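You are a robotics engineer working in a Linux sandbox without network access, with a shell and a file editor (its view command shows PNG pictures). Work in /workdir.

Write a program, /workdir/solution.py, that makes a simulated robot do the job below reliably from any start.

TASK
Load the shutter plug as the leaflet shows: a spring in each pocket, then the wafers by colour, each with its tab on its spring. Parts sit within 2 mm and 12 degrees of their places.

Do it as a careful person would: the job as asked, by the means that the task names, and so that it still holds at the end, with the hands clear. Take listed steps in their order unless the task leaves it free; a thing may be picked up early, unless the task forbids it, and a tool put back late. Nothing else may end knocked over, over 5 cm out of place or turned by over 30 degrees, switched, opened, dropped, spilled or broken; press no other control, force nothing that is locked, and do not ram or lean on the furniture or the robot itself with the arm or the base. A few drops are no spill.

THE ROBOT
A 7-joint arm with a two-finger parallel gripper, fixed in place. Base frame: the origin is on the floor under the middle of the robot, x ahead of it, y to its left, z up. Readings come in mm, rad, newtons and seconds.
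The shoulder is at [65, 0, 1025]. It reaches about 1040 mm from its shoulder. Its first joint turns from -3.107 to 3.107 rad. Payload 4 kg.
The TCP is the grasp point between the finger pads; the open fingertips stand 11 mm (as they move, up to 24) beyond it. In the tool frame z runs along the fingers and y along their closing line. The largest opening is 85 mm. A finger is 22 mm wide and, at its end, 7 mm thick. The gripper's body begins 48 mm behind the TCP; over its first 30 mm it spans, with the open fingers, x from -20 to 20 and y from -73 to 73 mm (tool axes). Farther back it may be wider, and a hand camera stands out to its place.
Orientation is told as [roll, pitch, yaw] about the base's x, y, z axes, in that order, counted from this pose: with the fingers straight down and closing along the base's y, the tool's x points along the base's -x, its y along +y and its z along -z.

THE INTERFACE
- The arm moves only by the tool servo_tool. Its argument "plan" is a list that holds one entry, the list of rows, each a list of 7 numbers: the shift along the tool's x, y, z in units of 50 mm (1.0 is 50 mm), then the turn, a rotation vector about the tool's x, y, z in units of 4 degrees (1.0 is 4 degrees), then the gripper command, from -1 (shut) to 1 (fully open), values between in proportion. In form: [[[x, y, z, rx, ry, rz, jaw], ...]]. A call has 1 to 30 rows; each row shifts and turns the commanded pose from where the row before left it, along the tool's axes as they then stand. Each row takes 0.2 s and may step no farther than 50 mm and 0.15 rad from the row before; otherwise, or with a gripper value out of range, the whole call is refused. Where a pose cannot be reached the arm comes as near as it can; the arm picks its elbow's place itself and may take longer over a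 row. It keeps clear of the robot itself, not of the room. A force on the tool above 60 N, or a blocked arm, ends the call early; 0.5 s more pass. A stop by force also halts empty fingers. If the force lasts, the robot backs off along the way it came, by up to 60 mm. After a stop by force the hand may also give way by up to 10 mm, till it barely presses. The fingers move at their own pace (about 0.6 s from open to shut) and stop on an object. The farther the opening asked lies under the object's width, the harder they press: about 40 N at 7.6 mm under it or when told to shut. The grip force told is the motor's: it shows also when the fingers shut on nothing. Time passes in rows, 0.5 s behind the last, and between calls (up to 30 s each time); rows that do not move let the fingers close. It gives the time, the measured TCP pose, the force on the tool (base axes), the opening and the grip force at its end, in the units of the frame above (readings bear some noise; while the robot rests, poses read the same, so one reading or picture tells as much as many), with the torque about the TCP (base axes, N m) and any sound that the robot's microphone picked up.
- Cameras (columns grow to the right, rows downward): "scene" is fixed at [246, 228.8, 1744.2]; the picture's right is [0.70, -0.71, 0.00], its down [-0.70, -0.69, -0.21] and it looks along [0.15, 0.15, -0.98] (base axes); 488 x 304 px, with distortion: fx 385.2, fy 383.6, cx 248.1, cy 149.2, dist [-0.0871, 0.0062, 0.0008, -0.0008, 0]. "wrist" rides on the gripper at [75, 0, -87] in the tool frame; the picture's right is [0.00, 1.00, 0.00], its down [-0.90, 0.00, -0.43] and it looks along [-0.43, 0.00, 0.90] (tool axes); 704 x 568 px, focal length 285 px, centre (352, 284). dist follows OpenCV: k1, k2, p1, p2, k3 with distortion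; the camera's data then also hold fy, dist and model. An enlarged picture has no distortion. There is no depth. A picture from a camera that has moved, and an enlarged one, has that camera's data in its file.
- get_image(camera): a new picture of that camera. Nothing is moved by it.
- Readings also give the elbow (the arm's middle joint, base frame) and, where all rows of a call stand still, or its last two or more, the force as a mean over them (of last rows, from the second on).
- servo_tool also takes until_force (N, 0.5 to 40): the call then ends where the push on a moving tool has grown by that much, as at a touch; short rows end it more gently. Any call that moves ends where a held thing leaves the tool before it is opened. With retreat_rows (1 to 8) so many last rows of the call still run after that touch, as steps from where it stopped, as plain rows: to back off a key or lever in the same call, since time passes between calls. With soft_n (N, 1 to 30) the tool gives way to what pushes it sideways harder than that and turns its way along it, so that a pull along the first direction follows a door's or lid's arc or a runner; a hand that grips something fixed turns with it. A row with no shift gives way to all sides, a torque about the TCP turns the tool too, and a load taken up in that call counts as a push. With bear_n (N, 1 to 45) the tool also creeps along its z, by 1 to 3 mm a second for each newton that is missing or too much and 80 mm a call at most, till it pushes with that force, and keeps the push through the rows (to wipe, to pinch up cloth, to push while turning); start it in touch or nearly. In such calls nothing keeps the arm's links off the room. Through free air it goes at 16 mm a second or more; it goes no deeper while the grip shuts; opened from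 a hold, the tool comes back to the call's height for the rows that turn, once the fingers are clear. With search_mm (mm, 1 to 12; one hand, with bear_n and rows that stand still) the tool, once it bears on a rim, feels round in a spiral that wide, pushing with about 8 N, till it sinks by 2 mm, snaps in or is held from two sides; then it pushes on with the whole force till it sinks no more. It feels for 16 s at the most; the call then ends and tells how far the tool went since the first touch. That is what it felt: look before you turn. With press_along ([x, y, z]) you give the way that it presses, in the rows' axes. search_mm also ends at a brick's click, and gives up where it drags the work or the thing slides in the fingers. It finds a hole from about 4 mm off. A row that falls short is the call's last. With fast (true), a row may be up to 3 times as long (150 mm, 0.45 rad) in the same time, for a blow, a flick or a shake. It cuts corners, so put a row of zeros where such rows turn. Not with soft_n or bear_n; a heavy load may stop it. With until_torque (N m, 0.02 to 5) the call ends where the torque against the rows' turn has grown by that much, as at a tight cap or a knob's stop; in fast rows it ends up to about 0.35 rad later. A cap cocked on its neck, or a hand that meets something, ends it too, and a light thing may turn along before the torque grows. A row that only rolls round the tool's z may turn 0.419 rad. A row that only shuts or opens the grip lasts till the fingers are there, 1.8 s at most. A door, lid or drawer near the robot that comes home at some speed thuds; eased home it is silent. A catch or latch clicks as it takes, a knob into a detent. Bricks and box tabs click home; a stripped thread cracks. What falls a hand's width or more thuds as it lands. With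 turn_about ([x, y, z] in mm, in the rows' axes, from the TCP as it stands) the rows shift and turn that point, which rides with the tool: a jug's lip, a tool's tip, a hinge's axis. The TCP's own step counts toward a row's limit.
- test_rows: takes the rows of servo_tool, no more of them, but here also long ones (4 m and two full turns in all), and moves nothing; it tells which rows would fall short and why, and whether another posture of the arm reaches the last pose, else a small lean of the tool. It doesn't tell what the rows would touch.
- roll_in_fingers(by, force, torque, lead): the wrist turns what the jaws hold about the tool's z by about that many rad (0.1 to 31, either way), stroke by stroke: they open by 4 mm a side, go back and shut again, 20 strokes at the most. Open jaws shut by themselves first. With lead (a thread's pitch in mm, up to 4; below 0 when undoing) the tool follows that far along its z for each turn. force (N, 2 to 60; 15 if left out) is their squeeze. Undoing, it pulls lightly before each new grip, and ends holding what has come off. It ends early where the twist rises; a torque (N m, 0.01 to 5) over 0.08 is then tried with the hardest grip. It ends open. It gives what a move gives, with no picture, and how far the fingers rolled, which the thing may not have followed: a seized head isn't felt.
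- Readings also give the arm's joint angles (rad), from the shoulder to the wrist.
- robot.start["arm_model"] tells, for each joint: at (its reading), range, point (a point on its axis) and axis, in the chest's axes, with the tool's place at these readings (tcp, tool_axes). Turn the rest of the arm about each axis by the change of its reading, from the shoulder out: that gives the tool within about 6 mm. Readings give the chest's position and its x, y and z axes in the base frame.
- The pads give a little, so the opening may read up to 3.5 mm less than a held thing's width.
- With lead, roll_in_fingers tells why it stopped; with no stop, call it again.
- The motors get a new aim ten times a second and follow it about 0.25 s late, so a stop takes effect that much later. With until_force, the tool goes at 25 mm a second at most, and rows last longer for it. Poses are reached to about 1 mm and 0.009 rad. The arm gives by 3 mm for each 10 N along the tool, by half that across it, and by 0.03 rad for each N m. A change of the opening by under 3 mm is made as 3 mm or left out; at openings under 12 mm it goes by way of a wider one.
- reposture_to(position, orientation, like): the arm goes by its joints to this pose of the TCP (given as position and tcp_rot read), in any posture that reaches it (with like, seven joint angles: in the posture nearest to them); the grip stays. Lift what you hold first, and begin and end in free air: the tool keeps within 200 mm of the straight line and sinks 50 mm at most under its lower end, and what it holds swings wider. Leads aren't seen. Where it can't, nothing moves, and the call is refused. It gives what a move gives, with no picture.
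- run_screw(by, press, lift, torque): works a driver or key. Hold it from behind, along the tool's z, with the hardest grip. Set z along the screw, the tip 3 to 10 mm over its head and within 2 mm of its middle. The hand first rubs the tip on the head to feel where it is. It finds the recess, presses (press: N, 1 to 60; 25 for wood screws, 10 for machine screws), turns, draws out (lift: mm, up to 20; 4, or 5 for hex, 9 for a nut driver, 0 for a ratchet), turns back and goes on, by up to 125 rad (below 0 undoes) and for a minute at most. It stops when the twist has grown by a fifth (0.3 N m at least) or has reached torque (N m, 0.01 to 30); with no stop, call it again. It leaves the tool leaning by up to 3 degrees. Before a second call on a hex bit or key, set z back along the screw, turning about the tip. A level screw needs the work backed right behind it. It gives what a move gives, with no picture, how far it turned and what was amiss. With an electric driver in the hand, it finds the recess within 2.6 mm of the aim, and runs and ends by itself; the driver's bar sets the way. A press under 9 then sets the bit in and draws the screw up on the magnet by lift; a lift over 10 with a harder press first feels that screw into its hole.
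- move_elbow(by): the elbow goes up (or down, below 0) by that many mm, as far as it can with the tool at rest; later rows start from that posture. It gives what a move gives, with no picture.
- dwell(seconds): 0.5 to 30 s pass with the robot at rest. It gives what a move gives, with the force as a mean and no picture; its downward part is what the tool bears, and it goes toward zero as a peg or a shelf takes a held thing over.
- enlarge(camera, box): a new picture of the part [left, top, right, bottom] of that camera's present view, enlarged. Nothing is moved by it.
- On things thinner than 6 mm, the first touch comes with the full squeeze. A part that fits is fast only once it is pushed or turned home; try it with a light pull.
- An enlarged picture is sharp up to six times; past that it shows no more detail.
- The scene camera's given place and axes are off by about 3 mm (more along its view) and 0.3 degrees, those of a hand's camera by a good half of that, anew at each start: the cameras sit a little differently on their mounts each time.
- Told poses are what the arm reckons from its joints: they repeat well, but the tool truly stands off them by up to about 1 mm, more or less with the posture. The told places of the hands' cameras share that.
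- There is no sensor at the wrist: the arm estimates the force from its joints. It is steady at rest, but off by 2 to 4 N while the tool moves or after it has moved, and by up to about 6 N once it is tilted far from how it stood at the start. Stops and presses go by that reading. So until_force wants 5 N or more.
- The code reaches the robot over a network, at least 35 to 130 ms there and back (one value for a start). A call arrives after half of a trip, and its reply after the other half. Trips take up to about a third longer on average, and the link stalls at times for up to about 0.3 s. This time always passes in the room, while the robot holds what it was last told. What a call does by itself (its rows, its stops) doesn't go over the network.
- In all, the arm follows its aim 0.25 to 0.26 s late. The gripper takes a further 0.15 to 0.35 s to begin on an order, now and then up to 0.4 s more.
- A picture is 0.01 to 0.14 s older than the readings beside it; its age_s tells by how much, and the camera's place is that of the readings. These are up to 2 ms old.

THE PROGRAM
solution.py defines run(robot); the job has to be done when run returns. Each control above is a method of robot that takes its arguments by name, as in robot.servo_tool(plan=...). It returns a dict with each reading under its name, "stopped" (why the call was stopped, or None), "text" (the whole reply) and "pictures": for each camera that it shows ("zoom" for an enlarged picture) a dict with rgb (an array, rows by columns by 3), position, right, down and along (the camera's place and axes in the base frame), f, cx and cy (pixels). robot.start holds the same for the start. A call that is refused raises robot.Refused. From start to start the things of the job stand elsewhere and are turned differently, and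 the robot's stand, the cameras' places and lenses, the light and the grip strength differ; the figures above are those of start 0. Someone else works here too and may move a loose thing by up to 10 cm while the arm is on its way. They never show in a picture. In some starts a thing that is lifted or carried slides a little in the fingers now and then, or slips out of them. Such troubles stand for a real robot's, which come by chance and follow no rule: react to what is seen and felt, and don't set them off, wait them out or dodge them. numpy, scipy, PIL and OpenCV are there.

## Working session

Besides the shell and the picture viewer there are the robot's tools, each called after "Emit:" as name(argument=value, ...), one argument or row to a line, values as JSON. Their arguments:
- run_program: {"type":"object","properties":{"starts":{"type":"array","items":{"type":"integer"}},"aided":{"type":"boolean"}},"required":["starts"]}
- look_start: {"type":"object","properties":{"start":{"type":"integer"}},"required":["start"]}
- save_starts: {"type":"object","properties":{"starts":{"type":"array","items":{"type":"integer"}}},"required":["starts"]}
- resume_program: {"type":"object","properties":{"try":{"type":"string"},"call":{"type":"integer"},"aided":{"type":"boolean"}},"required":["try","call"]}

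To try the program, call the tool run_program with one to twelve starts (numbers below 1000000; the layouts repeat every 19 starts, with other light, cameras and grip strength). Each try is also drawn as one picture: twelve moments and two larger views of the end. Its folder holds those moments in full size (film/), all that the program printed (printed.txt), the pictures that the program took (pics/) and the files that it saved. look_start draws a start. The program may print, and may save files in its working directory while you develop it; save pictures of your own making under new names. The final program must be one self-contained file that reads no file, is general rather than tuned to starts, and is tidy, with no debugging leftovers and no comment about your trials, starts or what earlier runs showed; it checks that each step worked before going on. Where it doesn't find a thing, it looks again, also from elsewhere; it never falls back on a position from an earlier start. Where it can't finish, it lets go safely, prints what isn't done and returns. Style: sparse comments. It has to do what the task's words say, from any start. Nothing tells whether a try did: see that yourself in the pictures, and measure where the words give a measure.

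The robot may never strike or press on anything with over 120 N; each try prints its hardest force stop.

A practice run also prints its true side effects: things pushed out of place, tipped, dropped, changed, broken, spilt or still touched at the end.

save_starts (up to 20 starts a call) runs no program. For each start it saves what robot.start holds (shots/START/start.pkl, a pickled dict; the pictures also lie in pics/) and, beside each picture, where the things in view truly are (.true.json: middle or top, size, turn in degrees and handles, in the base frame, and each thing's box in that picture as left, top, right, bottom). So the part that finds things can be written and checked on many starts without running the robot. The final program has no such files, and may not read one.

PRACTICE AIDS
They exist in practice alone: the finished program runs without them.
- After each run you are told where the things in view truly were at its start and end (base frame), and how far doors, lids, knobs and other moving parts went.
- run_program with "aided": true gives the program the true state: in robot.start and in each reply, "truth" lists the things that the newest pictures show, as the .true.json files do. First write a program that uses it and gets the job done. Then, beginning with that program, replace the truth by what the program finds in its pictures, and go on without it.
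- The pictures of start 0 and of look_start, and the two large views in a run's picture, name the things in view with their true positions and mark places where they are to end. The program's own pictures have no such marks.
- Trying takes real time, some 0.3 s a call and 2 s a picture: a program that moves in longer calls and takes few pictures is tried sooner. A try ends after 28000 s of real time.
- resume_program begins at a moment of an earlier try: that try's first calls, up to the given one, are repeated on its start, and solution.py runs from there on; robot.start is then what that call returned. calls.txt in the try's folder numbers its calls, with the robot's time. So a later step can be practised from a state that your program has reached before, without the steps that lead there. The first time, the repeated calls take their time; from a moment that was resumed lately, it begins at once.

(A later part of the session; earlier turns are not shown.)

View /tmp/a.png

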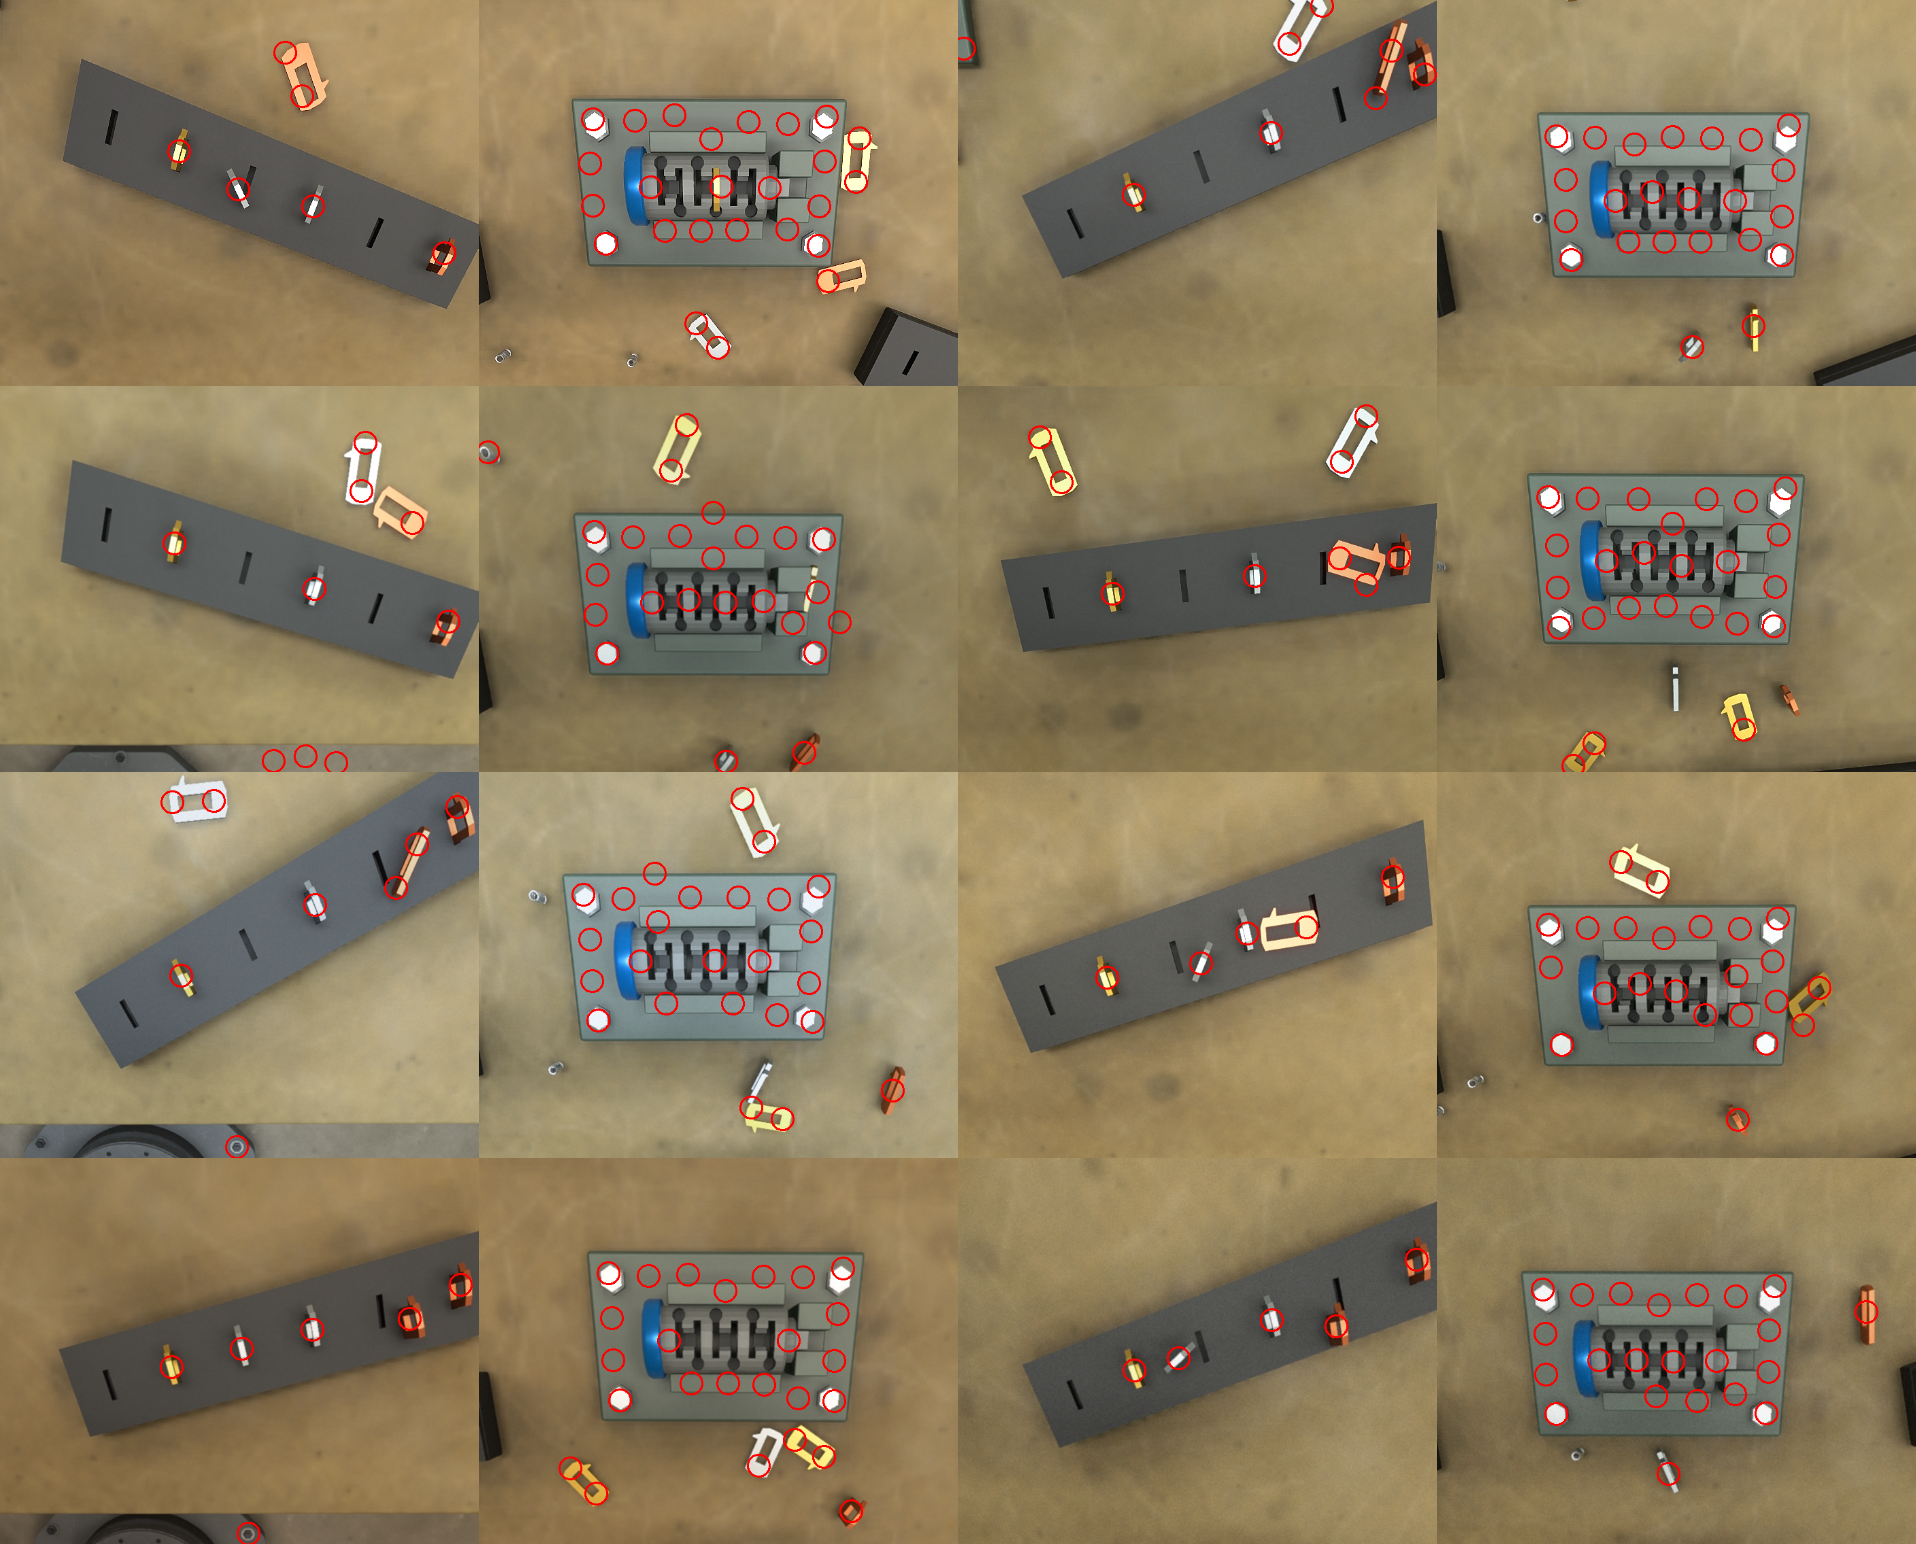

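```bash
cd /workdir && cat build.sh && wc -l src/*.py && cat src/a_head.py
```

```text
#!/bin/bash
cd /workdir
if [ "$1" = final ]; then cat src/a_head.py src/b_see.py src/c_arm.py src/d_job.py | grep -v '#D$' > solution.py
else cat src/a_head.py src/b_see.py src/c_arm.py src/d_job.py $1 src/z_dev.py > solution.py; fi
python3 -m py_compile solution.py && wc -l solution.py
  162 src/a_head.py
  404 src/b_see.py
  194 src/c_arm.py
  702 src/d_job.py
   27 src/x_drop.py
   30 src/x_grip.py
   17 src/x_lie.py
   74 src/x_test.py
   27 src/z_dev.py
 1637 total
"""Loads the shutter plug: six springs into the pockets, then six wafers by colour."""
import cv2
import numpy as np
from scipy.ndimage import distance_transform_edt, gaussian_filter1d, map_coordinates
from scipy.optimize import least_squares
from scipy.spatial import cKDTree
from scipy.spatial.transform import Rotation as Rot

FLIP = np.diag([-1.0, 1.0, -1.0])
UP = np.array([0.0, 0.0, 1.0])
CAM_AT = np.array([75.1, 0.0, -87.9])
CAM_AXES = np.array([[0, 1, 0], [-0.9025, 0, -0.4307], [-0.4307, 0, 0.9025]]).T
TIP = 24.0


def rz(deg):
    return Rot.from_euler('z', deg, degrees=True).as_matrix()


def down(yaw, lean=0.0):
    return rz(yaw) @ FLIP @ Rot.from_euler('y', lean, degrees=True).as_matrix()


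def wrap(deg):
    return (deg + 180) % 360 - 180


def unit(v):
    return v / np.linalg.norm(v, axis=-1, keepdims=True)


def blur(img, sigma):
    return cv2.GaussianBlur(img, (0, 0), sigma)


class View:
    """A picture with its camera's place."""

    def __init__(self, pic, at, axes):
        self.rgb = pic['rgb'].astype(np.float32)
        self.grey = self.rgb.mean(2)
        self.f = np.array([pic['f'], pic.get('fy', pic['f'])])
        self.c = np.array([pic['cx'], pic['cy']]) - 0.5
        self.at, self.axes = np.asarray(at, float), axes

    def px(self, points):
        q = (np.asarray(points) - self.at) @ self.axes
        return self.c + self.f * q[..., :2] / np.maximum(q[..., 2:], 1e-3)

    def ray(self, uv):
        return self.axes @ np.append((np.asarray(uv) - self.c) / self.f, 1.0)

    def lift(self, point, z):
        """The point at height z on the line of sight through the given one."""
        return self.at + (point - self.at) * (z - self.at[2]) / (point[2] - self.at[2])

    def sample(self, points, img=None):
        uv = self.px(points).astype(np.float32)
        return cv2.remap(self.rgb if img is None else img, uv[..., 0], uv[..., 1], cv2.INTER_LINEAR,
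                         borderMode=cv2.BORDER_REPLICATE)

    def inside(self, points, margin=0):
        uv = self.px(points)
        return ((uv >= margin) & (uv < np.array(self.grey.shape[::-1]) - 1 - margin)).all(-1)


def edge_offsets(img, uv, normal, span):
    """Where brightness rises most steeply along each normal, and how steeply."""
    t = np.arange(-span, span + 0.01, 0.5)
    line = uv[:, None] + normal[:, None] * t[None, :, None]
    side = normal[:, None, ::-1] * [-1, 1]
    profile = np.mean([map_coordinates(img, (line + k * side).T[::-1], order=1, mode='nearest').T
                       for k in (-2, -1, 0, 1, 2)], axis=0)
    rise = gaussian_filter1d(profile, 2, axis=1, order=1, mode='nearest') * 2
    k, i = np.clip(rise.argmax(1), 1, len(t) - 2), np.arange(len(uv))
    a, b, c = rise[i, k - 1], rise[i, k], rise[i, k + 1]
    return t[k] + 0.5 * np.clip(0.5 * (a - c) / np.minimum(a - 2 * b + c, -1e-9), -1, 1), b


def fit_edges(view, model, x, reach, stiff=0.0, light=None):
    """Fits model(x) -> (edge points, steps toward their bright side); x[:3] is a shift.

    Returns x and the share of the points that lie on an edge.
    """
    img = np.log((view.grey if light is None else light) + 12)

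    def shown(x):
        points, steps = model(x)
        uv = view.px(points)
        return uv, unit(view.px(points + 0.02 * steps) - uv)

    x = np.array(x, float)
    if reach:
        gy, gx = (np.clip(g, -0.04, 0.04) for g in np.gradient(blur(img, 2.5)))
        uv, normal = shown(x)
        shifts = np.mgrid[-reach:reach + 1:3, -reach:reach + 1:3].reshape(2, -1).T
        u, v = np.clip(uv.round().astype(int) + shifts[:, None], 0, np.array(img.shape[::-1]) - 1).T
        best = shifts[(gx[v, u].T @ normal[:, 0] + gy[v, u].T @ normal[:, 1]).argmax()]
        depth = (model(x)[0].mean(0) - view.at) @ view.axes[:, 2]
        x[:3] += view.axes[:, :2] @ (best / view.f) * depth
    start = x.copy()
    for span in (9, 5, 3):
        uv, normal = shown(x)
        off, rise = edge_offsets(img, uv, normal, span)
        seen = (rise > 0.015) & view.inside(model(x)[0], 3)
        if seen.sum() < 12:
            return x, 0.0
        goal = uv + normal * off[:, None]
        misfit = lambda x: ((view.px(model(x)[0]) - goal) * normal).sum(1)[seen]
        x = least_squares(lambda x: np.append(misfit(x), stiff * (x - start)), x, loss='cauchy', f_scale=0.7).x
    return x, float((abs(misfit(x)) < 1.2).sum() / len(seen))


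def find_mount(pic):
    """The hand camera's true place in the tool frame, from the side faces of the shut fingers."""
    rows = []
    for s in (-1, 1):
        rows += [(s * 5.7, z, -s, 0) for z in np.arange(-11, 6, 0.5)]
        rows += [(s * 5.7, z, s, 0) for z in np.arange(14, 20, 0.5)]
        rows += [(s * y, -13.35, 0, 1) for y in np.arange(1.6, 5.3, 0.2)]
        rows += [(s * y, 20.7, 0, 1) for y in np.arange(0.02, 0.5, 0.025)]
    rows = np.array(rows)
    points, steps = np.insert(rows[:, :2], 0, 11, axis=1), np.insert(rows[:, 2:], 0, 0, axis=1)
    model = lambda x: (points * [1, 1 + x[3] / 5.7, 1] + x[:3], steps)
    view = View(pic, CAM_AT, CAM_AXES)
    x, share = max((fit_edges(view, model, [-d / 2, 0, d, 0], 90) for d in (0, -3, 3)), key=lambda fit: fit[1])
    return CAM_AT - x[:3], share


PITCH, PLUG_R, POCKET_Y, AXIS_HEIGHT, SPRING_TOP = 6.5, 11.0, 7.8, 36.0, 10.2


def side_of(slot):
    return 1 if slot % 2 == 0 else -1


def slot_edges(slots, pockets):
    """Rims of these slots and pockets in the plug's frame: x from the blue end, y to the first pocket."""
    rows = []
    for slot in slots:
        x, s = (slot - 2.5) * PITCH, side_of(slot)
        for y in np.arange(-5.5, 5.3, 0.5):
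            rows.append((x - s * 1.3, s * y, -s, 0))
            if abs(y) > 3.9:
                rows.append((x + s * 1.3, s * y, s, 0))
        rows += [(x + d, -s * 6.05, 0, -s) for d in (-0.7, -0.35, 0, 0.35, 0.7)]
    for slot in pockets:
        x, s = (slot - 2.5) * PITCH, side_of(slot)
        for a in np.radians(np.arange(-130, 131, 10)):
            rows.append((x + 2.3 * np.sin(a), s * (POCKET_Y + 2.3 * np.cos(a)), np.sin(a), s * np.cos(a)))
    x, y, nx, ny = np.array(rows).T
    z = np.sqrt(PLUG_R ** 2 - y ** 2)
    return np.stack([x, y, z], 1), np.stack([nx, ny, -ny * y / z], 1)


def fit_plug(view, centre, yaw, reach, slots=range(6), pockets=range(6), stiff=0.0):
    points, steps = slot_edges(slots, pockets)
    facing = (unit(points * [0, 1, 1]) * unit((view.at - centre) @ rz(yaw))).sum(1) > 0.3
    points, steps = points[facing], steps[facing]
    x, share = fit_edges(view, lambda x: (points @ rz(x[3]).T + x[:3], steps @ rz(x[3]).T), [*centre, yaw], reach,
                         stiff * np.array([0, 0, 1, 1]))
    return x[:3], x[3], share
```

```bash
cd /workdir && cat src/b_see.py
```

```text
class Map:
    """A picture laid flat on the level plane through centre; its axes are turned by yaw."""

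    def __init__(self, view, centre, yaw, half, res):
        self.centre, self.axes, self.res = np.array(centre, float), rz(yaw)[:, :2], res
        self.mid = np.round(np.broadcast_to(half, 2) / res)
        cols, rows = np.meshgrid(np.arange(2 * self.mid[0] + 1), np.arange(2 * self.mid[1] + 1))
        self.points = self.place(np.stack([cols, rows], -1))
        shrink = res * view.f[0] / np.linalg.norm(self.centre - view.at)
        self.rgb = view.sample(self.points, blur(view.rgb, 0.4 * shrink) if shrink > 1.3 else None)
        self.grey = self.rgb.mean(2)
        self.seen = view.inside(self.points)

    def place(self, cell):
        return self.centre + (np.asarray(cell) - self.mid) * self.res @ self.axes.T

    def away(self, point):
        return np.linalg.norm((self.points - point)[..., :2], axis=-1)

    def disc(self, width):
        return cv2.getStructuringElement(cv2.MORPH_ELLIPSE, (int(width / self.res) | 1,) * 2)

    def wider_than(self, mask, width):
        return cv2.morphologyEx(mask.astype(np.uint8), cv2.MORPH_OPEN, self.disc(width)) > 0


def warmth(rgb):
    return np.log((rgb[..., 0] + 4) / (rgb[..., 2] + 4))


def peaks(score, least, apart, most=40):
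    """Local maxima as (score, [column, row]), the best first."""
    score, found = score.copy(), []
    while len(found) < most:
        _, top, _, cell = cv2.minMaxLoc(score)
        if top < least:
            break
        found.append((top, np.array(cell, float)))
        cv2.circle(score, cell, int(apart), -1e9, -1)
    return found


def turned(shape, deg, half, res):
    """A square template of shape(x, y), turned by deg."""
    t = np.arange(-round(half / res), round(half / res) + 1) * res
    x, y = np.meshgrid(t, t)
    c, s = np.cos(np.radians(deg)), np.sin(np.radians(deg))
    return shape(c * x + s * y, c * y - s * x).astype(np.float32)


def best_turn(img, shape, angles, half, res, allowed=None):
    """(score, cell, angle) where the turned template answers most strongly."""
    best = (-np.inf, None, None)
    for deg in angles:
        score = cv2.filter2D(img, -1, turned(shape, deg, half, res), borderType=cv2.BORDER_REPLICATE)
        _, top, _, cell = cv2.minMaxLoc(score, None if allowed is None else allowed.astype(np.uint8))
        if top > best[0]:
            best = (top, np.array(cell, float), deg)
    return best


def contrast(inner, outer):
    """A template that gives the mean over inner less the mean over the rest of outer."""
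    rest = outer & ~inner
    return inner / inner.sum() - rest / rest.sum()


def blue_spots(view, bench):
    """Places that may be the plug's blue end, the nearest to the robot first."""
    flat = Map(view, np.append(view.at[:2], bench + 45), 0, 450, 1.5)
    blue = (warmth(flat.rgb) < -0.55) & (flat.rgb[..., 2] > 45) & flat.seen
    count, _, stats, cells = cv2.connectedComponentsWithStats(blue.astype(np.uint8))
    spots = [flat.place(cells[k]) for k in range(1, count) if 40 < stats[k, cv2.CC_STAT_AREA] * flat.res ** 2 < 600]
    return sorted(spots, key=np.linalg.norm)


def slot_pattern(x, y):
    holes = np.zeros(x.shape, bool)
    for slot in range(6):
        dx = x - (slot - 2.5) * PITCH
        holes |= (abs(dx) < 1.3) & (abs(y) < 6) | (np.hypot(dx, y - side_of(slot) * POCKET_Y) < 2.3)
    return contrast(holes, (abs(x) < 21) & (abs(y) < 10.5))


def plug_grey(view, plug, yaw):
    return np.median(Map(view, plug + 9 * UP, yaw, (20, 9), 0.3).rgb.reshape(-1, 3), axis=0)


def rough_plug(view, ring):
    """Centre and yaw of the slot pattern beside the blue end."""
    flat = Map(view, ring, 0, 60, 0.4)
    _, cell, yaw = best_turn(-np.log(flat.grey + 12), slot_pattern, range(0, 180, 3), 24, flat.res,
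                             abs(flat.away(ring) - 26) < 10)
    centre = flat.place(cell)
    if (centre - ring) @ rz(yaw)[:, 0] < 0:
        yaw -= 180
    return centre - 9 * UP, yaw


class Wood:
    """Tells the bench top from the things on it by its colour."""

    def __init__(self, rgb, neutral):
        self.neutral, warm = neutral, warmth(rgb)
        wood = warm > np.percentile(warm, 70) - 0.2
        self.warm, self.grey = np.median(warm[wood]), np.median(rgb.mean(-1)[wood])

    def level(self, flat):
        """The bench's brightness in this picture."""
        wood = (abs(warmth(flat.rgb) - self.warm) < 0.15) & (flat.grey > 0.5 * self.grey) & flat.seen
        return np.median(flat.grey[wood]) if wood.mean() > 0.03 else self.grey

    def other(self, flat):
        rgb = blur(flat.rgb, 0.8)
        return ((warmth(rgb) < self.warm - 0.27) | (rgb.mean(2) < 0.4 * self.level(flat))) & flat.seen

    def dark(self, flat):
        return self.other(flat) & (flat.grey < 0.85 * self.level(flat))

    def metal(self, flat):
        """From 0 to 1, how much each cell looks like copper, brass or lit steel."""
        rgb, level = blur(flat.rgb, 0.7), self.level(flat)
        grey, warm = rgb.mean(2), warmth(rgb) - self.warm
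        around = np.maximum(cv2.medianBlur(grey.astype(np.uint8), int(32 / flat.res) | 1), level)
        green = np.log((rgb[..., 1] + 4) / (rgb[..., 0] + 4) * self.neutral[0] / self.neutral[1])
        steel = np.minimum.reduce([(-warm - 0.1) / 0.2, np.maximum((grey / level - 0.8) / 0.2, 0.35), (0.1 - green) / 0.04])
        bright = np.minimum((grey / around - 1.25) / 0.2, (0.2 - green) / 0.04)
        return np.maximum.reduce([(warm - 0.2) / 0.15, steel, bright]).clip(0, 1).astype(np.float32) * flat.seen

    def paper(self, flat):
        paper = (warmth(flat.rgb) < self.warm - 0.2) & (flat.grey > 1.15 * self.level(flat)) & flat.seen
        return flat.wider_than(paper, 13)


def wire(flat, wood):
    """How much each cell stands out as fine bright wire."""
    return cv2.morphologyEx(blur(flat.rgb[..., 2], 0.6), cv2.MORPH_TOPHAT, flat.disc(1.7)) / wood.grey


def glints(flat, wood):
    return blur(wire(flat, wood), 1.3 / flat.res) / 0.04


def patches(flat, wood):
    return blur(np.float32(wood.metal(flat) > 0.7), 3.5 / flat.res) / 0.12


def spots_in(view, bench, wood, sign, apart):
    """Places on the bench, away from the leaflet, where the sign of a part reaches 1."""
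    middle = view.lift(view.at + view.ray(np.array(view.grey.shape[::-1]) / 2), bench + 8)
    flat = Map(view, middle, 0, 0.68 * (view.at[2] - bench) * 704 / view.f[0], 0.33)
    score, paper = sign(flat, wood) * view.inside(flat.points, 8), wood.paper(flat)
    spots = [flat.place(cell) for _, cell in peaks(score, 1, apart / flat.res, 25)]
    return [spot for spot in spots if paper[(flat.away(spot) < 35) & flat.seen].mean() < 0.08]


def ring_at(view, near, reach):
    """Centre of the coil seen end-on at the height of near, and how clearly it shows."""
    flat = Map(view, near, 0, reach + 4, 0.08)
    img = np.log(blur(flat.rgb[..., 2], 0.8) + 12)
    shape = lambda x, y: contrast(abs(np.hypot(x, y) - 1.8) < 0.27, abs(np.hypot(x, y) - 1.8) < 0.85)
    _, cell, _ = best_turn(img, shape, [0], 2.8, flat.res, flat.away(near) < reach)
    a = np.radians(np.arange(0, 360, 10))
    band = lambda *radii: np.mean([map_coordinates(img, cell[::-1, None] + r / flat.res * np.array(
        [np.sin(a), np.cos(a)]), order=1) for r in radii], axis=0)
    rise = band(1.65, 1.8, 1.95) - (band(0.9, 1.1) + band(2.4, 2.6)) / 2
    return flat.place(cell), np.percentile(rise, 25)


def coil_at(view, near, reach, wood):
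    """Centre and yaw of a spring that lies on its side, and how clearly it shows."""
    flat = Map(view, near, 0, reach + 9, 0.15)
    shape = lambda x, y: contrast((abs(x) < 5.5) & (abs(y) < 2.1), (abs(x) < 7.5) & (abs(y) < 4.1))
    score, cell, yaw = best_turn(wire(flat, wood).clip(0, 0.2), shape, range(0, 180, 3), 8.6, flat.res,
                                 flat.away(near) < reach)
    return flat.place(cell), yaw, score


def spring_at(view, floor, reach, wood):
    """(middle of its top, None) of a standing spring, (middle, yaw) of a lying one, or None."""
    top, clear = ring_at(view, floor + SPRING_TOP * UP, reach)
    middle, yaw, score = coil_at(view, floor + 2 * UP, reach, wood)
    log('ring', top, round(clear, 2), 'coil', middle, yaw, round(score, 3))  #D
    if clear > 0.3:
        return top, None
    return (middle, yaw) if score > 0.06 else None


def height_of(view, point, other_view, other_point):
    """The height at which two lines of sight pass each other."""
    rays = np.array([point - view.at, other_view.at - other_point]).T
    return (view.at + rays[:, 0] * np.linalg.lstsq(rays, other_view.at - view.at, rcond=None)[0][0])[2]


def pocket_shine(view, top):
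    """How bright a ring in a pocket's mouth is beside the plug round it."""
    flat = Map(view, top, 0, 8, 0.1)
    img = np.log(flat.grey + 12)
    a = np.radians(np.arange(0, 360, 10))
    cells = np.mgrid[-8:9, -8:9].reshape(2, -1, 1) + flat.mid[0] + 1.8 / flat.res * np.array([[np.sin(a)], [np.cos(a)]])
    return np.percentile(map_coordinates(img, cells, order=1), 25, axis=1).max() - np.median(img)


def pocket_states(view, tops):
    """For each pocket: 'empty', 'filled', or 'perched' for a spring that has not sunk in."""
    rings = [ring_at(view, top, 3) for top in tops]
    offsets = np.array([ring - top for (ring, _), top in zip(rings, tops)])
    seen = np.array([clear > 0.17 for _, clear in rings])
    shift = np.median(offsets[seen], axis=0) if seen.sum() > 2 else np.zeros(3)
    log('pockets', np.array([pocket_shine(view, top + shift) for top in tops]), np.array([r[1] for r in rings]), np.linalg.norm(offsets - shift, axis=1))  #D
    return ['empty' if pocket_shine(view, top + shift) < -0.3 else 'filled' if np.linalg.norm(off - shift) < 1.3
            else 'perched' for top, off in zip(tops, offsets)]


def room_map(flat, things):
    """Gives the distance of points from the nearest thing in a map; below 0 inside one."""
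    room = flat.res * (distance_transform_edt(~things) - distance_transform_edt(things))
    if not things.any():
        room[:] = 99
    cell = lambda points: ((points - flat.centre) @ flat.axes / flat.res + flat.mid)[..., ::-1].T
    return lambda points: map_coordinates(room, cell(np.atleast_2d(points)), order=1, mode='nearest')


def leaflet_area(flat, wood):
    """The part of a map that the standing leaflet covers."""
    paper = wood.paper(flat).astype(np.uint8)
    area = np.zeros_like(paper)
    paper[flat.points[..., :2] @ unit(flat.centre[:2]) < np.linalg.norm(flat.centre[:2])] = 0
    if paper.any():
        cv2.fillConvexPoly(area, cv2.convexHull(cv2.findNonZero(paper)), 1)
    return area > 0


def front_edge(flat):
    """The y, in the map's axes, at which the bench ends toward the robot."""
    rows = np.percentile(flat.grey[:int(flat.mid[1])], 70, axis=1)
    return (gaussian_filter1d(rows, 1.5, order=1).argmax() - flat.mid[1]) * flat.res


RACK_HEIGHT, RACK_PITCH, WAFER_TOP = 19.0, 28.0, 34.0


def rack_shape(x, y):
    ends = contrast((abs(abs(x) - 76) < 10) & (abs(y) < 18), (abs(abs(x) - 81) < 15) & (abs(y) < 28))
    return (ends + contrast((abs(x) < 86) & (abs(y) < 18), (abs(x) < 96) & (abs(y) < 28))) / 2


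def find_rack(view, near, wood):
    """Centre of the top and yaw of the long dark wafer rack, or None."""
    flat = Map(view, near, 0, 330, 2.0)
    dark = cv2.morphologyEx(wood.dark(flat).astype(np.uint8), cv2.MORPH_CLOSE, flat.disc(18)).astype(np.float32)
    on_bench = blur((flat.seen & ~wood.other(flat)).astype(np.float32), 60 / flat.res) > 0.4
    _, cell, yaw = best_turn(dark, rack_shape, range(0, 180, 4), 101, flat.res, on_bench)
    score, cell, yaw = best_turn(dark, rack_shape, np.arange(yaw - 3, yaw + 3.1), 101, flat.res,
                                 flat.away(flat.place(cell)) < 15)
    log('rack score', score)  #D
    return (flat.place(cell), yaw) if score > 0.62 else None


def metal_of(rgb, neutral):
    """Names a wafer's colour, given a grey thing's colour in the same light."""
    r, g, b = np.log((np.asarray(rgb) + 3) / (np.asarray(neutral) + 3))
    if r - b < 0.35:
        return 'steel'
    return 'copper' if r - g > 0.45 * (r - b) else 'brass'


def wafer_from_above(view, near, yaw):
    """The wafer that stands in the rack near a place: (top's middle, yaw, side of its tab, metal) or None."""
    flat = Map(view, near, yaw, 20, 0.2)
    neutral = np.median(flat.rgb[flat.away(near) < 10], axis=0)
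    bright = np.log((flat.rgb + 8) / (neutral + 8)).max(2).clip(0, 0.4)
    shape = lambda x, y: contrast((abs(x) < 1) & (abs(y) < 7), (abs(x) < 2.2) & (abs(y) < 8.3))
    score, cell, turn = best_turn(bright, shape, range(-12, 13, 2), 9, flat.res,
                                  (blur(bright, 4 / flat.res) < 0.15) & (flat.away(near) < 10))
    if score < 0.15:
        return None
    rows = [(s, y, -s, 0) for s in (-1, 1) for y in np.arange(-6.5, 6.6, 0.5)]
    rows = np.array(rows + [(x, s * 7.0, 0, -s) for s in (-1, 1) for x in np.arange(-0.6, 0.61, 0.15)])
    points, steps = np.insert(rows[:, :2], 2, -1.5, axis=1), np.insert(rows[:, 2:], 2, 0, axis=1)
    x, share = fit_edges(view, lambda x: (points @ rz(x[3]).T + x[:3], steps @ rz(x[3]).T),
                         [*flat.place(cell), yaw + turn], 0, np.array([0, 0, 30, 0]), view.rgb.max(2))
    if share < 0.3:
        return None
    centre, yaw = x[:3], x[3]
    # The tab shifts the outline toward one edge of the rack.
    probes = np.array([[(u, s * 17.6, RACK_HEIGHT - WAFER_TOP) for u in range(-8, 9)] for s in (1, -1)])
    probes = probes @ rz(yaw).T + centre
    beyond = abs(np.median(warmth(view.sample(probes)), axis=1) - warmth(neutral)) > 0.25
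    tab = np.sign((np.where(beyond, 1, -1) * view.inside(probes).all(1)) @ [1, -1])
    top = Map(view, centre, yaw, (0.6, 6.6), 0.1).rgb.reshape(-1, 3)
    top = np.median(top[np.argsort(top.max(1))[:len(top) // 2]], axis=0)
    return centre - tab * 1.3 * rz(yaw)[:, 1], yaw, tab, metal_of(top, neutral)


def wafer_from_side(view, top, R, reach):
    """Fits a standing wafer seen edge-on, R's x pointing to the camera; gives its top's middle and the share."""
    rows = [(x, s, 0.3, 0, -s) for s in (-1, 1) for x in np.arange(-5, 5.1, 0.5)]
    rows = np.array(rows + [(s * 5.7, y, 1.2, -s, 0) for s in (-1, 1) for y in np.arange(-0.6, 0.61, 0.06)])
    points, steps = rows[:, :3] @ R.T, rows[:, 3:] @ R[:, :2].T
    found, share = fit_edges(view, lambda x: (points + view.lift(x, top[2]), steps), top, reach, 0.01, view.rgb.max(2))
    return view.lift(found, top[2]), share


def slot_states(view, plug, yaw, neutral):
    """For each slot: None if it is empty, else its wafer's metal and whether the tab lies on the spring."""
    def patch(slot, y, z, half):
        centre = plug + rz(yaw) @ [(slot - 2.5) * PITCH, side_of(slot) * y, z]
        return Map(view, centre, yaw, half, 0.1).rgb.reshape(-1, 3) / neutral.max()

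    states = []
    for slot in range(6):
        top = np.median(np.vstack([patch(slot, y, 12.4, (0.5, 0.8)) for y in (-4.4, 4.4)]), axis=0)
        tab = np.percentile(patch(slot, POCKET_Y, 7.5, 0.9).max(1), 65)
        log('slot', slot, top.max(), tab)  #D
        states.append((metal_of(top * neutral.max(), neutral), tab > 0.8) if top.max() > 0.6 else None)
    return states


def wafer_surface():
    """(points, normals scaled by area) of a wafer: x toward the tab, y toward the top, z across its faces."""
    rim = np.array([(2.6, -11), (5.7, -9.8), (5.7, 4.6), (8.5, 4.6), (8.5, 5.4), (5.7, 7.2), (5.7, 9.8), (2.6, 11),
                    (-2.6, 11), (-5.7, 9.8), (-5.7, -9.8), (-2.6, -11)], np.float32)
    window = np.array([(2.55, -5.2), (-2.55, -5.2), (-2.55, 8), (2.55, 8)], np.float32)
    rows = [(x, y, z, 0, 0, 2.4 * z) for x in (-4.9, -3.35, -1.3, 1.3, 3.35, 4.9) for y in np.linspace(-10, 10, 14)
            for z in (-1, 1) if abs(x) > 2 or not -5.2 < y < 8]
    rows += [(x, y, z, 0, 0, 3 * z) for x, y in ((6.4, 5.2), (6.4, 6.2), (7.6, 5.2)) for z in (-1, 1)]
    for loop in (rim, window):
        for a, b in zip(loop, np.roll(loop, -1, axis=0)):
            count = int(np.ceil(np.linalg.norm(b - a) / 2))
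            area = 2 * (b - a)[::-1] * [1, -1] / count
            rows += [(*(a + (b - a) * (k + 0.5) / count), 0, *area, 0) for k in range(count)]
    rows = np.array(rows, np.float32)
    return rows[:, :3], rows[:, 3:]


WAFER, WAFER_NORMALS = wafer_surface()


class Outlines:
    """The outlines of small metal things in several views of a place."""

    def __init__(self, views, near, bench, wood):
        self.views, self.near, self.bench = views, near, bench
        self.flats = [Map(view, near, 0, 60, 0.25) for view in views]
        self.masks = [wood.metal(flat) for flat in self.flats]
        self.solid = self.hull(36)

    def hull(self, half):
        """The points of space that show as metal in all views."""
        grid = np.moveaxis(np.mgrid[-half:half + 1, -half:half + 1, 1:45], 0, -1).reshape(-1, 44, 3)
        grid = grid + [*self.near[:2], self.bench]
        return grid[self.read(grid, self.masks).min(0) > 0.6]

    def read(self, points, images):
        """What each view's image shows at these points."""
        values = []
        for view, flat, img in zip(self.views, self.flats, images):
            at = (view.at - self.near).astype(np.float32)
            rays = (points - view.at).astype(np.float32)
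            u, v = ((at[k] - rays[..., k] * at[2] / rays[..., 2]) / flat.res + int(flat.mid[k]) for k in (0, 1))
            values.append(cv2.remap(img, u, v, cv2.INTER_LINEAR))
        return np.array(values)

    def show(self, middles, turns, images):
        """For wafers in these poses, by view and surface point: its area, how far it faces up, what is seen there."""
        areas = [((unit(view.at - middles)[:, None] @ turns)[:, 0] @ WAFER_NORMALS.T).clip(0) for view in self.views]
        lit = (1.5 * turns[:, 2] @ unit(WAFER_NORMALS).T).clip(0, 1)
        return np.array(areas), lit, self.read(WAFER @ turns.transpose(0, 2, 1) + middles[:, None], images)

    def fit(self, seeds, count=1500):
        """(middle, axes, share of its lit outline that is metal) of the wafer that fits best through the seeds."""
        rng, turns = np.random.default_rng(0), Rot.random(count, random_state=0)
        middles = rng.choice(seeds, count) - turns.apply(rng.choice(WAFER, count))
        flips = Rot.from_rotvec(np.vstack([np.zeros((9, 3)), np.pi * np.eye(3)]))
        for step in np.geomspace(2.5, 0.06, 16):
            masks, scores = [blur(mask, 0.7 + 1.5 * step) for mask in self.masks], np.full(count, -np.inf)
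            for _ in range(int(np.clip(6000 / count, 5, 25))):
                size = step * rng.uniform(0, 1.5, (count, 1))
                moved = middles + size * rng.normal(size=(count, 3))
                spun = Rot.from_rotvec(0.15 * size * rng.normal(size=(count, 3))) * turns * flips[rng.integers(12, size=count)]
                moved[:, 2] = np.maximum(moved[:, 2], self.bench - 0.5 - (spun.as_matrix()[:, 2] @ WAFER.T).min(1))
                areas, lit, metal = self.show(moved, spun.as_matrix(), masks)
                score = (areas * (0.6 + 0.4 * lit) * (metal - 0.15 - 0.35 * lit)).sum((0, 2))
                better = score > scores
                middles[better], turns[better], scores[better] = moved[better], spun[better], score[better]
            count = max(count * 2 // 3, 20)
            keep = np.argsort(-scores)[:count]
            middles, turns = middles[keep], turns[keep]
        areas, lit, metal = self.show(middles[:1], turns[:1].as_matrix(), self.masks)
        return middles[0], turns[0].as_matrix(), (areas * lit * metal).sum() / (areas * lit).sum()

    def erase(self, middle, turn):
        for view, flat, mask in zip(self.views, self.flats, self.masks):
            cells = [(view.lift(point, self.near[2]) - self.near)[:2] / flat.res + flat.mid
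                     for point in 1.15 * WAFER @ turn.T + middle]
            cv2.fillConvexPoly(mask, cv2.convexHull(np.int32(cells)), 0.3)

    def colour(self, middle, turn):
        areas, lit, rgb = self.show(middle[None], turn[None], [flat.rgb for flat in self.flats])
        rgb = rgb[areas * lit > 0.4]
        return np.median(rgb[(rgb.max(1) <= max(240, rgb.max(1).min()))], axis=0)
```

```bash
cd /workdir && cat src/c_arm.py src/z_dev.py
```

```text
SHOULDER, HAND, REACH = np.array([65.0, 0, 1025]), 309.5, 722.0
NEAREST, READY = 275.0, [380, 300, 1040]


def azimuth(point):
    return bearing(point - [60, 0, 0])


def bearing(direction):
    return np.degrees(np.arctan2(direction[1], direction[0]))


def stretch(p, R):
    """How far the wrist is from the shoulder, with the tool at this pose."""
    return np.linalg.norm(p - HAND * R[:, 2] - SHOULDER)


def within_reach(p, R, reach=REACH):
    """The place p, drawn in toward the robot as far as the arm needs."""
    wrist = p - HAND * R[:, 2] - SHOULDER
    excess = np.hypot(*wrist[:2]) - np.sqrt(reach ** 2 - wrist[2] ** 2)
    return p - max(excess, 0) * unit(wrist * [1, 1, 0])


def jaw_for(gap):
    return gap / 42.5 - 1


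class Missed(Exception):
    """A step did not work; it may be tried again."""


class Arm:
    """Moves the tool, keeps track of the commanded pose and takes pictures."""

    def __init__(self, robot):
        self.robot, self.mount, self.jaw = robot, CAM_AT, 1.0
        self.read(robot.start, sync=True)
        self.wide = robot.get_image(camera='wrist')['pictures']['wrist']

    def read(self, reply, sync=False):
        self.reply, self.gap = reply, reply['finger_gap']
        self.p = np.array(reply['position'], float)
        self.R = Rot.from_euler('xyz', reply['tcp_rot']).as_matrix() @ FLIP
        if sync or reply['stopped']:
            self.aim_p, self.aim_R = self.p.copy(), self.R.copy()

    def at(self, offset):
        return self.p + self.R @ np.asarray(offset, float)

    def yaw(self):
        return np.degrees(np.arctan2(-self.aim_R[0, 1], self.aim_R[1, 1]))

    def row(self, shift=(0, 0, 0), turn=(0, 0, 0)):
        shift, turn = np.round(shift, 1), np.round(turn, 1)
        self.aim_p = self.aim_p + self.aim_R @ shift
        self.aim_R = self.aim_R @ Rot.from_rotvec(turn, degrees=True).as_matrix()
        return [float(v) for v in (*(shift / 50), *(turn / 4), self.jaw)]

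    def send(self, rows, hold=2):
        rows = rows + [self.row()] * hold
        for k in range(0, len(rows), 30):
            self.read(self.robot.servo_tool(plan=[rows[k:k + 30]]))
            if self.reply['stopped']:
                raise Missed(self.reply['stopped'])

    def path(self, p, yaw=None, lean=0.0):
        p0, R0 = self.aim_p, self.aim_R
        turn, tilt = 0.0, np.zeros(3)
        if yaw is not None:
            # Turn the way round that keeps the last joint in its range.
            wrist = np.degrees(self.reply['joint angles'][6]) - 180 + azimuth(p0)
            now = wrist + wrap(self.yaw() - wrist)
            turn = azimuth(p) - 180 + wrap(yaw - azimuth(p) + 180) - now
            tilt = Rot.from_matrix(R0.T @ down(now, lean)).as_rotvec(degrees=True)
        count = int(np.ceil(max(1, np.linalg.norm(p - p0) / 45, np.hypot(turn, np.linalg.norm(tilt)) / 8)))
        rows = []
        for f in np.arange(1, count + 1) / count:
            R = rz(turn * f) @ R0 @ Rot.from_rotvec(tilt * f, degrees=True).as_matrix()
            rows.append(self.row(self.aim_R.T @ (p0 + (p - p0) * f - self.aim_p),
                                 Rot.from_matrix(self.aim_R.T @ R).as_rotvec(degrees=True)))
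        return rows

    def go(self, p, yaw=None, lean=0.0, over=None):
        """Moves through free air: straight, or up, across at no less than the height over, and down."""
        p, rows = np.asarray(p, float), []
        if over is not None:
            top = max(over, min(p[2], over + 170))
            if top - self.aim_p[2] > 2:
                rows += self.path(within_reach(np.append(self.aim_p[:2], top), self.aim_R)) + [self.row()]
            if top - p[2] > 2:
                rows += self.path(within_reach(np.append(p[:2], top), down(yaw, lean)), yaw, lean) + [self.row()]
                yaw = None
        for _ in range(3):
            self.send(rows + self.path(p, yaw, lean), 2)
            rows = []
            if self.astray():
                self.send([], 5)
            if self.astray():
                log('astray', self.p, self.aim_p, self.reply['joint angles'], self.reply['contact_force'])  #D
                if np.linalg.norm(self.reply['contact_force']) > 10:
                    self.send(self.path(self.p))
                self.read(self.reply, sync=True)
                raise Missed('the arm did not get there')
            off = self.R.T @ (self.p - self.aim_p)
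            twist = Rot.from_matrix(self.aim_R.T @ self.R).as_rotvec()
            self.aim_p = self.aim_p + self.R @ (off - off.clip(-0.5, 0.5))
            self.aim_R = self.aim_R @ Rot.from_rotvec(twist - twist.clip(-0.0045, 0.0045)).as_matrix()
            if np.linalg.norm(self.p - p) < 1.6:
                break

    def astray(self):
        return np.linalg.norm(self.p - self.aim_p) > 4 or Rot.from_matrix(self.aim_R.T @ self.R).magnitude() > 0.03

    def shift(self, x, y, z, step=3, hold=2):
        """A slow move by whole millimetres along the tool's axes; gives how far it fell short."""
        before, way = self.p, np.array([x, y, z], float)
        count = int(np.ceil(abs(way).max() / step))
        marks = np.round(way * np.arange(count + 1)[:, None] / count)
        self.send([self.row(d) for d in np.diff(marks, axis=0)], hold)
        return way - self.R.T @ (self.p - before)

    def align(self, offset, goal):
        """Brings a point of the tool to the goal, level with it to a tenth of a millimetre.

        The motors take whole millimetres, so the rest is made by a short rise with the tool tilted.
        """
        before = self.p
        self.send([self.row((0.5, 0.5, 0.5))], 3)
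        rows = [self.row(np.where(self.R.T @ (self.p - before) > 0.5, 0.2, -0.2))]
        for _ in range(3):
            miss = self.R.T @ (goal - self.at(offset))
            if not rows and abs(miss[:2]).max() < 0.25 and abs(miss[2]) < 0.75:
                break
            whole = np.round(miss)
            tilt = np.round(2 * np.degrees((miss - whole)[:2] / 10)) / 2
            turn = np.array([tilt[1], -tilt[0], 0])
            rows += [self.row((0, 0, -4)), self.row(turn=turn), self.row((0, 0, -10)), self.row(turn=-turn),
                     self.row(whole * [1, 1, 0]), self.row((0, 0, 10)), self.row((0, 0, 4 + whole[2]))]
            self.send(rows, 3)
            rows = []
        self.aim_p = self.p.copy()

    def lower(self, *steps):
        """Goes on along the fingers step by step; False as soon as something holds the tool up."""
        short = 0.0
        for step in steps:
            short += self.shift(0, 0, step)[2]
            log('lower', step, round(short, 1), self.p, self.reply['contact_force'])  #D
            if short > 1.3:
                return False
        return True

    def touch(self, step, most, needed=True):
        """Goes on by equal steps, most mm at most, till something holds the tool up; it stays in light touch."""
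        short, length = 0.0, np.linalg.norm(step)
        for _ in range(int(most / length)):
            short += self.shift(*step) @ step / length
            log('touch', round(short, 1), self.p, self.reply['contact_force'])  #D
            if short > 1.2:
                return self.send([self.row(-np.round(np.multiply(step, (short - 1.2) / length)))])
        if needed:
            raise Missed('nothing was touched')

    def unwind(self):
        """Brings the elbow back up if it has swung to the side."""
        if abs(self.reply['joint angles'][2]) > 0.7:
            self.go(within_reach(np.append(self.p[:2], max(self.p[2], READY[2])), self.R))
            try:
                self.read(self.robot.reposture_to(position=READY, orientation=[0, 0, -1.57],
                                                  like=[0.75, 0.3, 0, 1.5, 0, 1.35, 0.8]), sync=True)
            except self.robot.Refused:
                pass

    def grip(self, gap):
        self.jaw = jaw_for(gap)
        self.send([], 6)

    def look(self, point=None, width=118):
        """A picture from the hand camera; with a point, enlarged round it."""
        if point is None:
            pic = self.robot.get_image(camera='wrist')['pictures']['wrist']
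        else:
            pic = self.zoom(self.R.T @ (point - self.p), width)
        return View(pic, self.at(self.mount), self.R @ CAM_AXES)

    def zoom(self, offset, width):
        size = np.array(self.wide['rgb'].shape[1::-1])
        box = np.round(width * size / size[0])
        corner = np.clip(np.round(View(self.wide, self.mount, CAM_AXES).px(offset) - box / 2), 0, size - box)
        reply = self.robot.enlarge(camera='wrist', box=[int(v) for v in (*corner, *(corner + box))])
        return reply['pictures']['zoom']


import sys, pickle, traceback, time
_tag = ['v']; _n = [0]
def tag(t): _tag[0] = t
def log(*a): print(*a)
_zoom, _look, _run = Arm.zoom, Arm.look, run
def _look2(self, *a, **k):
    v = _look(self, *a, **k); _n[0] += 1
    name = _tag[0] if _tag[0] != 'v' else sys._getframe(1).f_code.co_name; _tag[0] = 'v'
    name = f'v{_n[0]:03d}_{name}'
    cv2.imwrite(name + '.png', v.rgb[..., ::-1].astype(np.uint8))
    pickle.dump(dict(f=v.f[0], cx=v.c[0] + .5, cy=v.c[1] + .5, at=v.at, axes=v.axes, p=self.p, R=self.R, mount=self.mount, gap=self.gap), open(name + '.pkl', 'wb'))
    print(f'      [{name} t={self.reply["t"]}]')
    return v
Arm.look = _look2
_read = Arm.read
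def _read2(self, reply, sync=False):
    _read(self, reply, sync)
    if reply['stopped']: print('   STOP', reply['t'], reply['stopped'], reply['position'], reply['finger_gap'])
Arm.read = _read2
def run(robot):
    out = sys.stdout; sys.stdout = open('log.txt', 'w', buffering=1); np.set_printoptions(suppress=True, precision=2, linewidth=200, legacy='1.25')
    t0 = time.time()
    try: _run(robot)
    except Exception: traceback.print_exc(file=sys.stdout); out.write('CRASH\n')
    print('real time', time.time() - t0); sys.stdout = out
```

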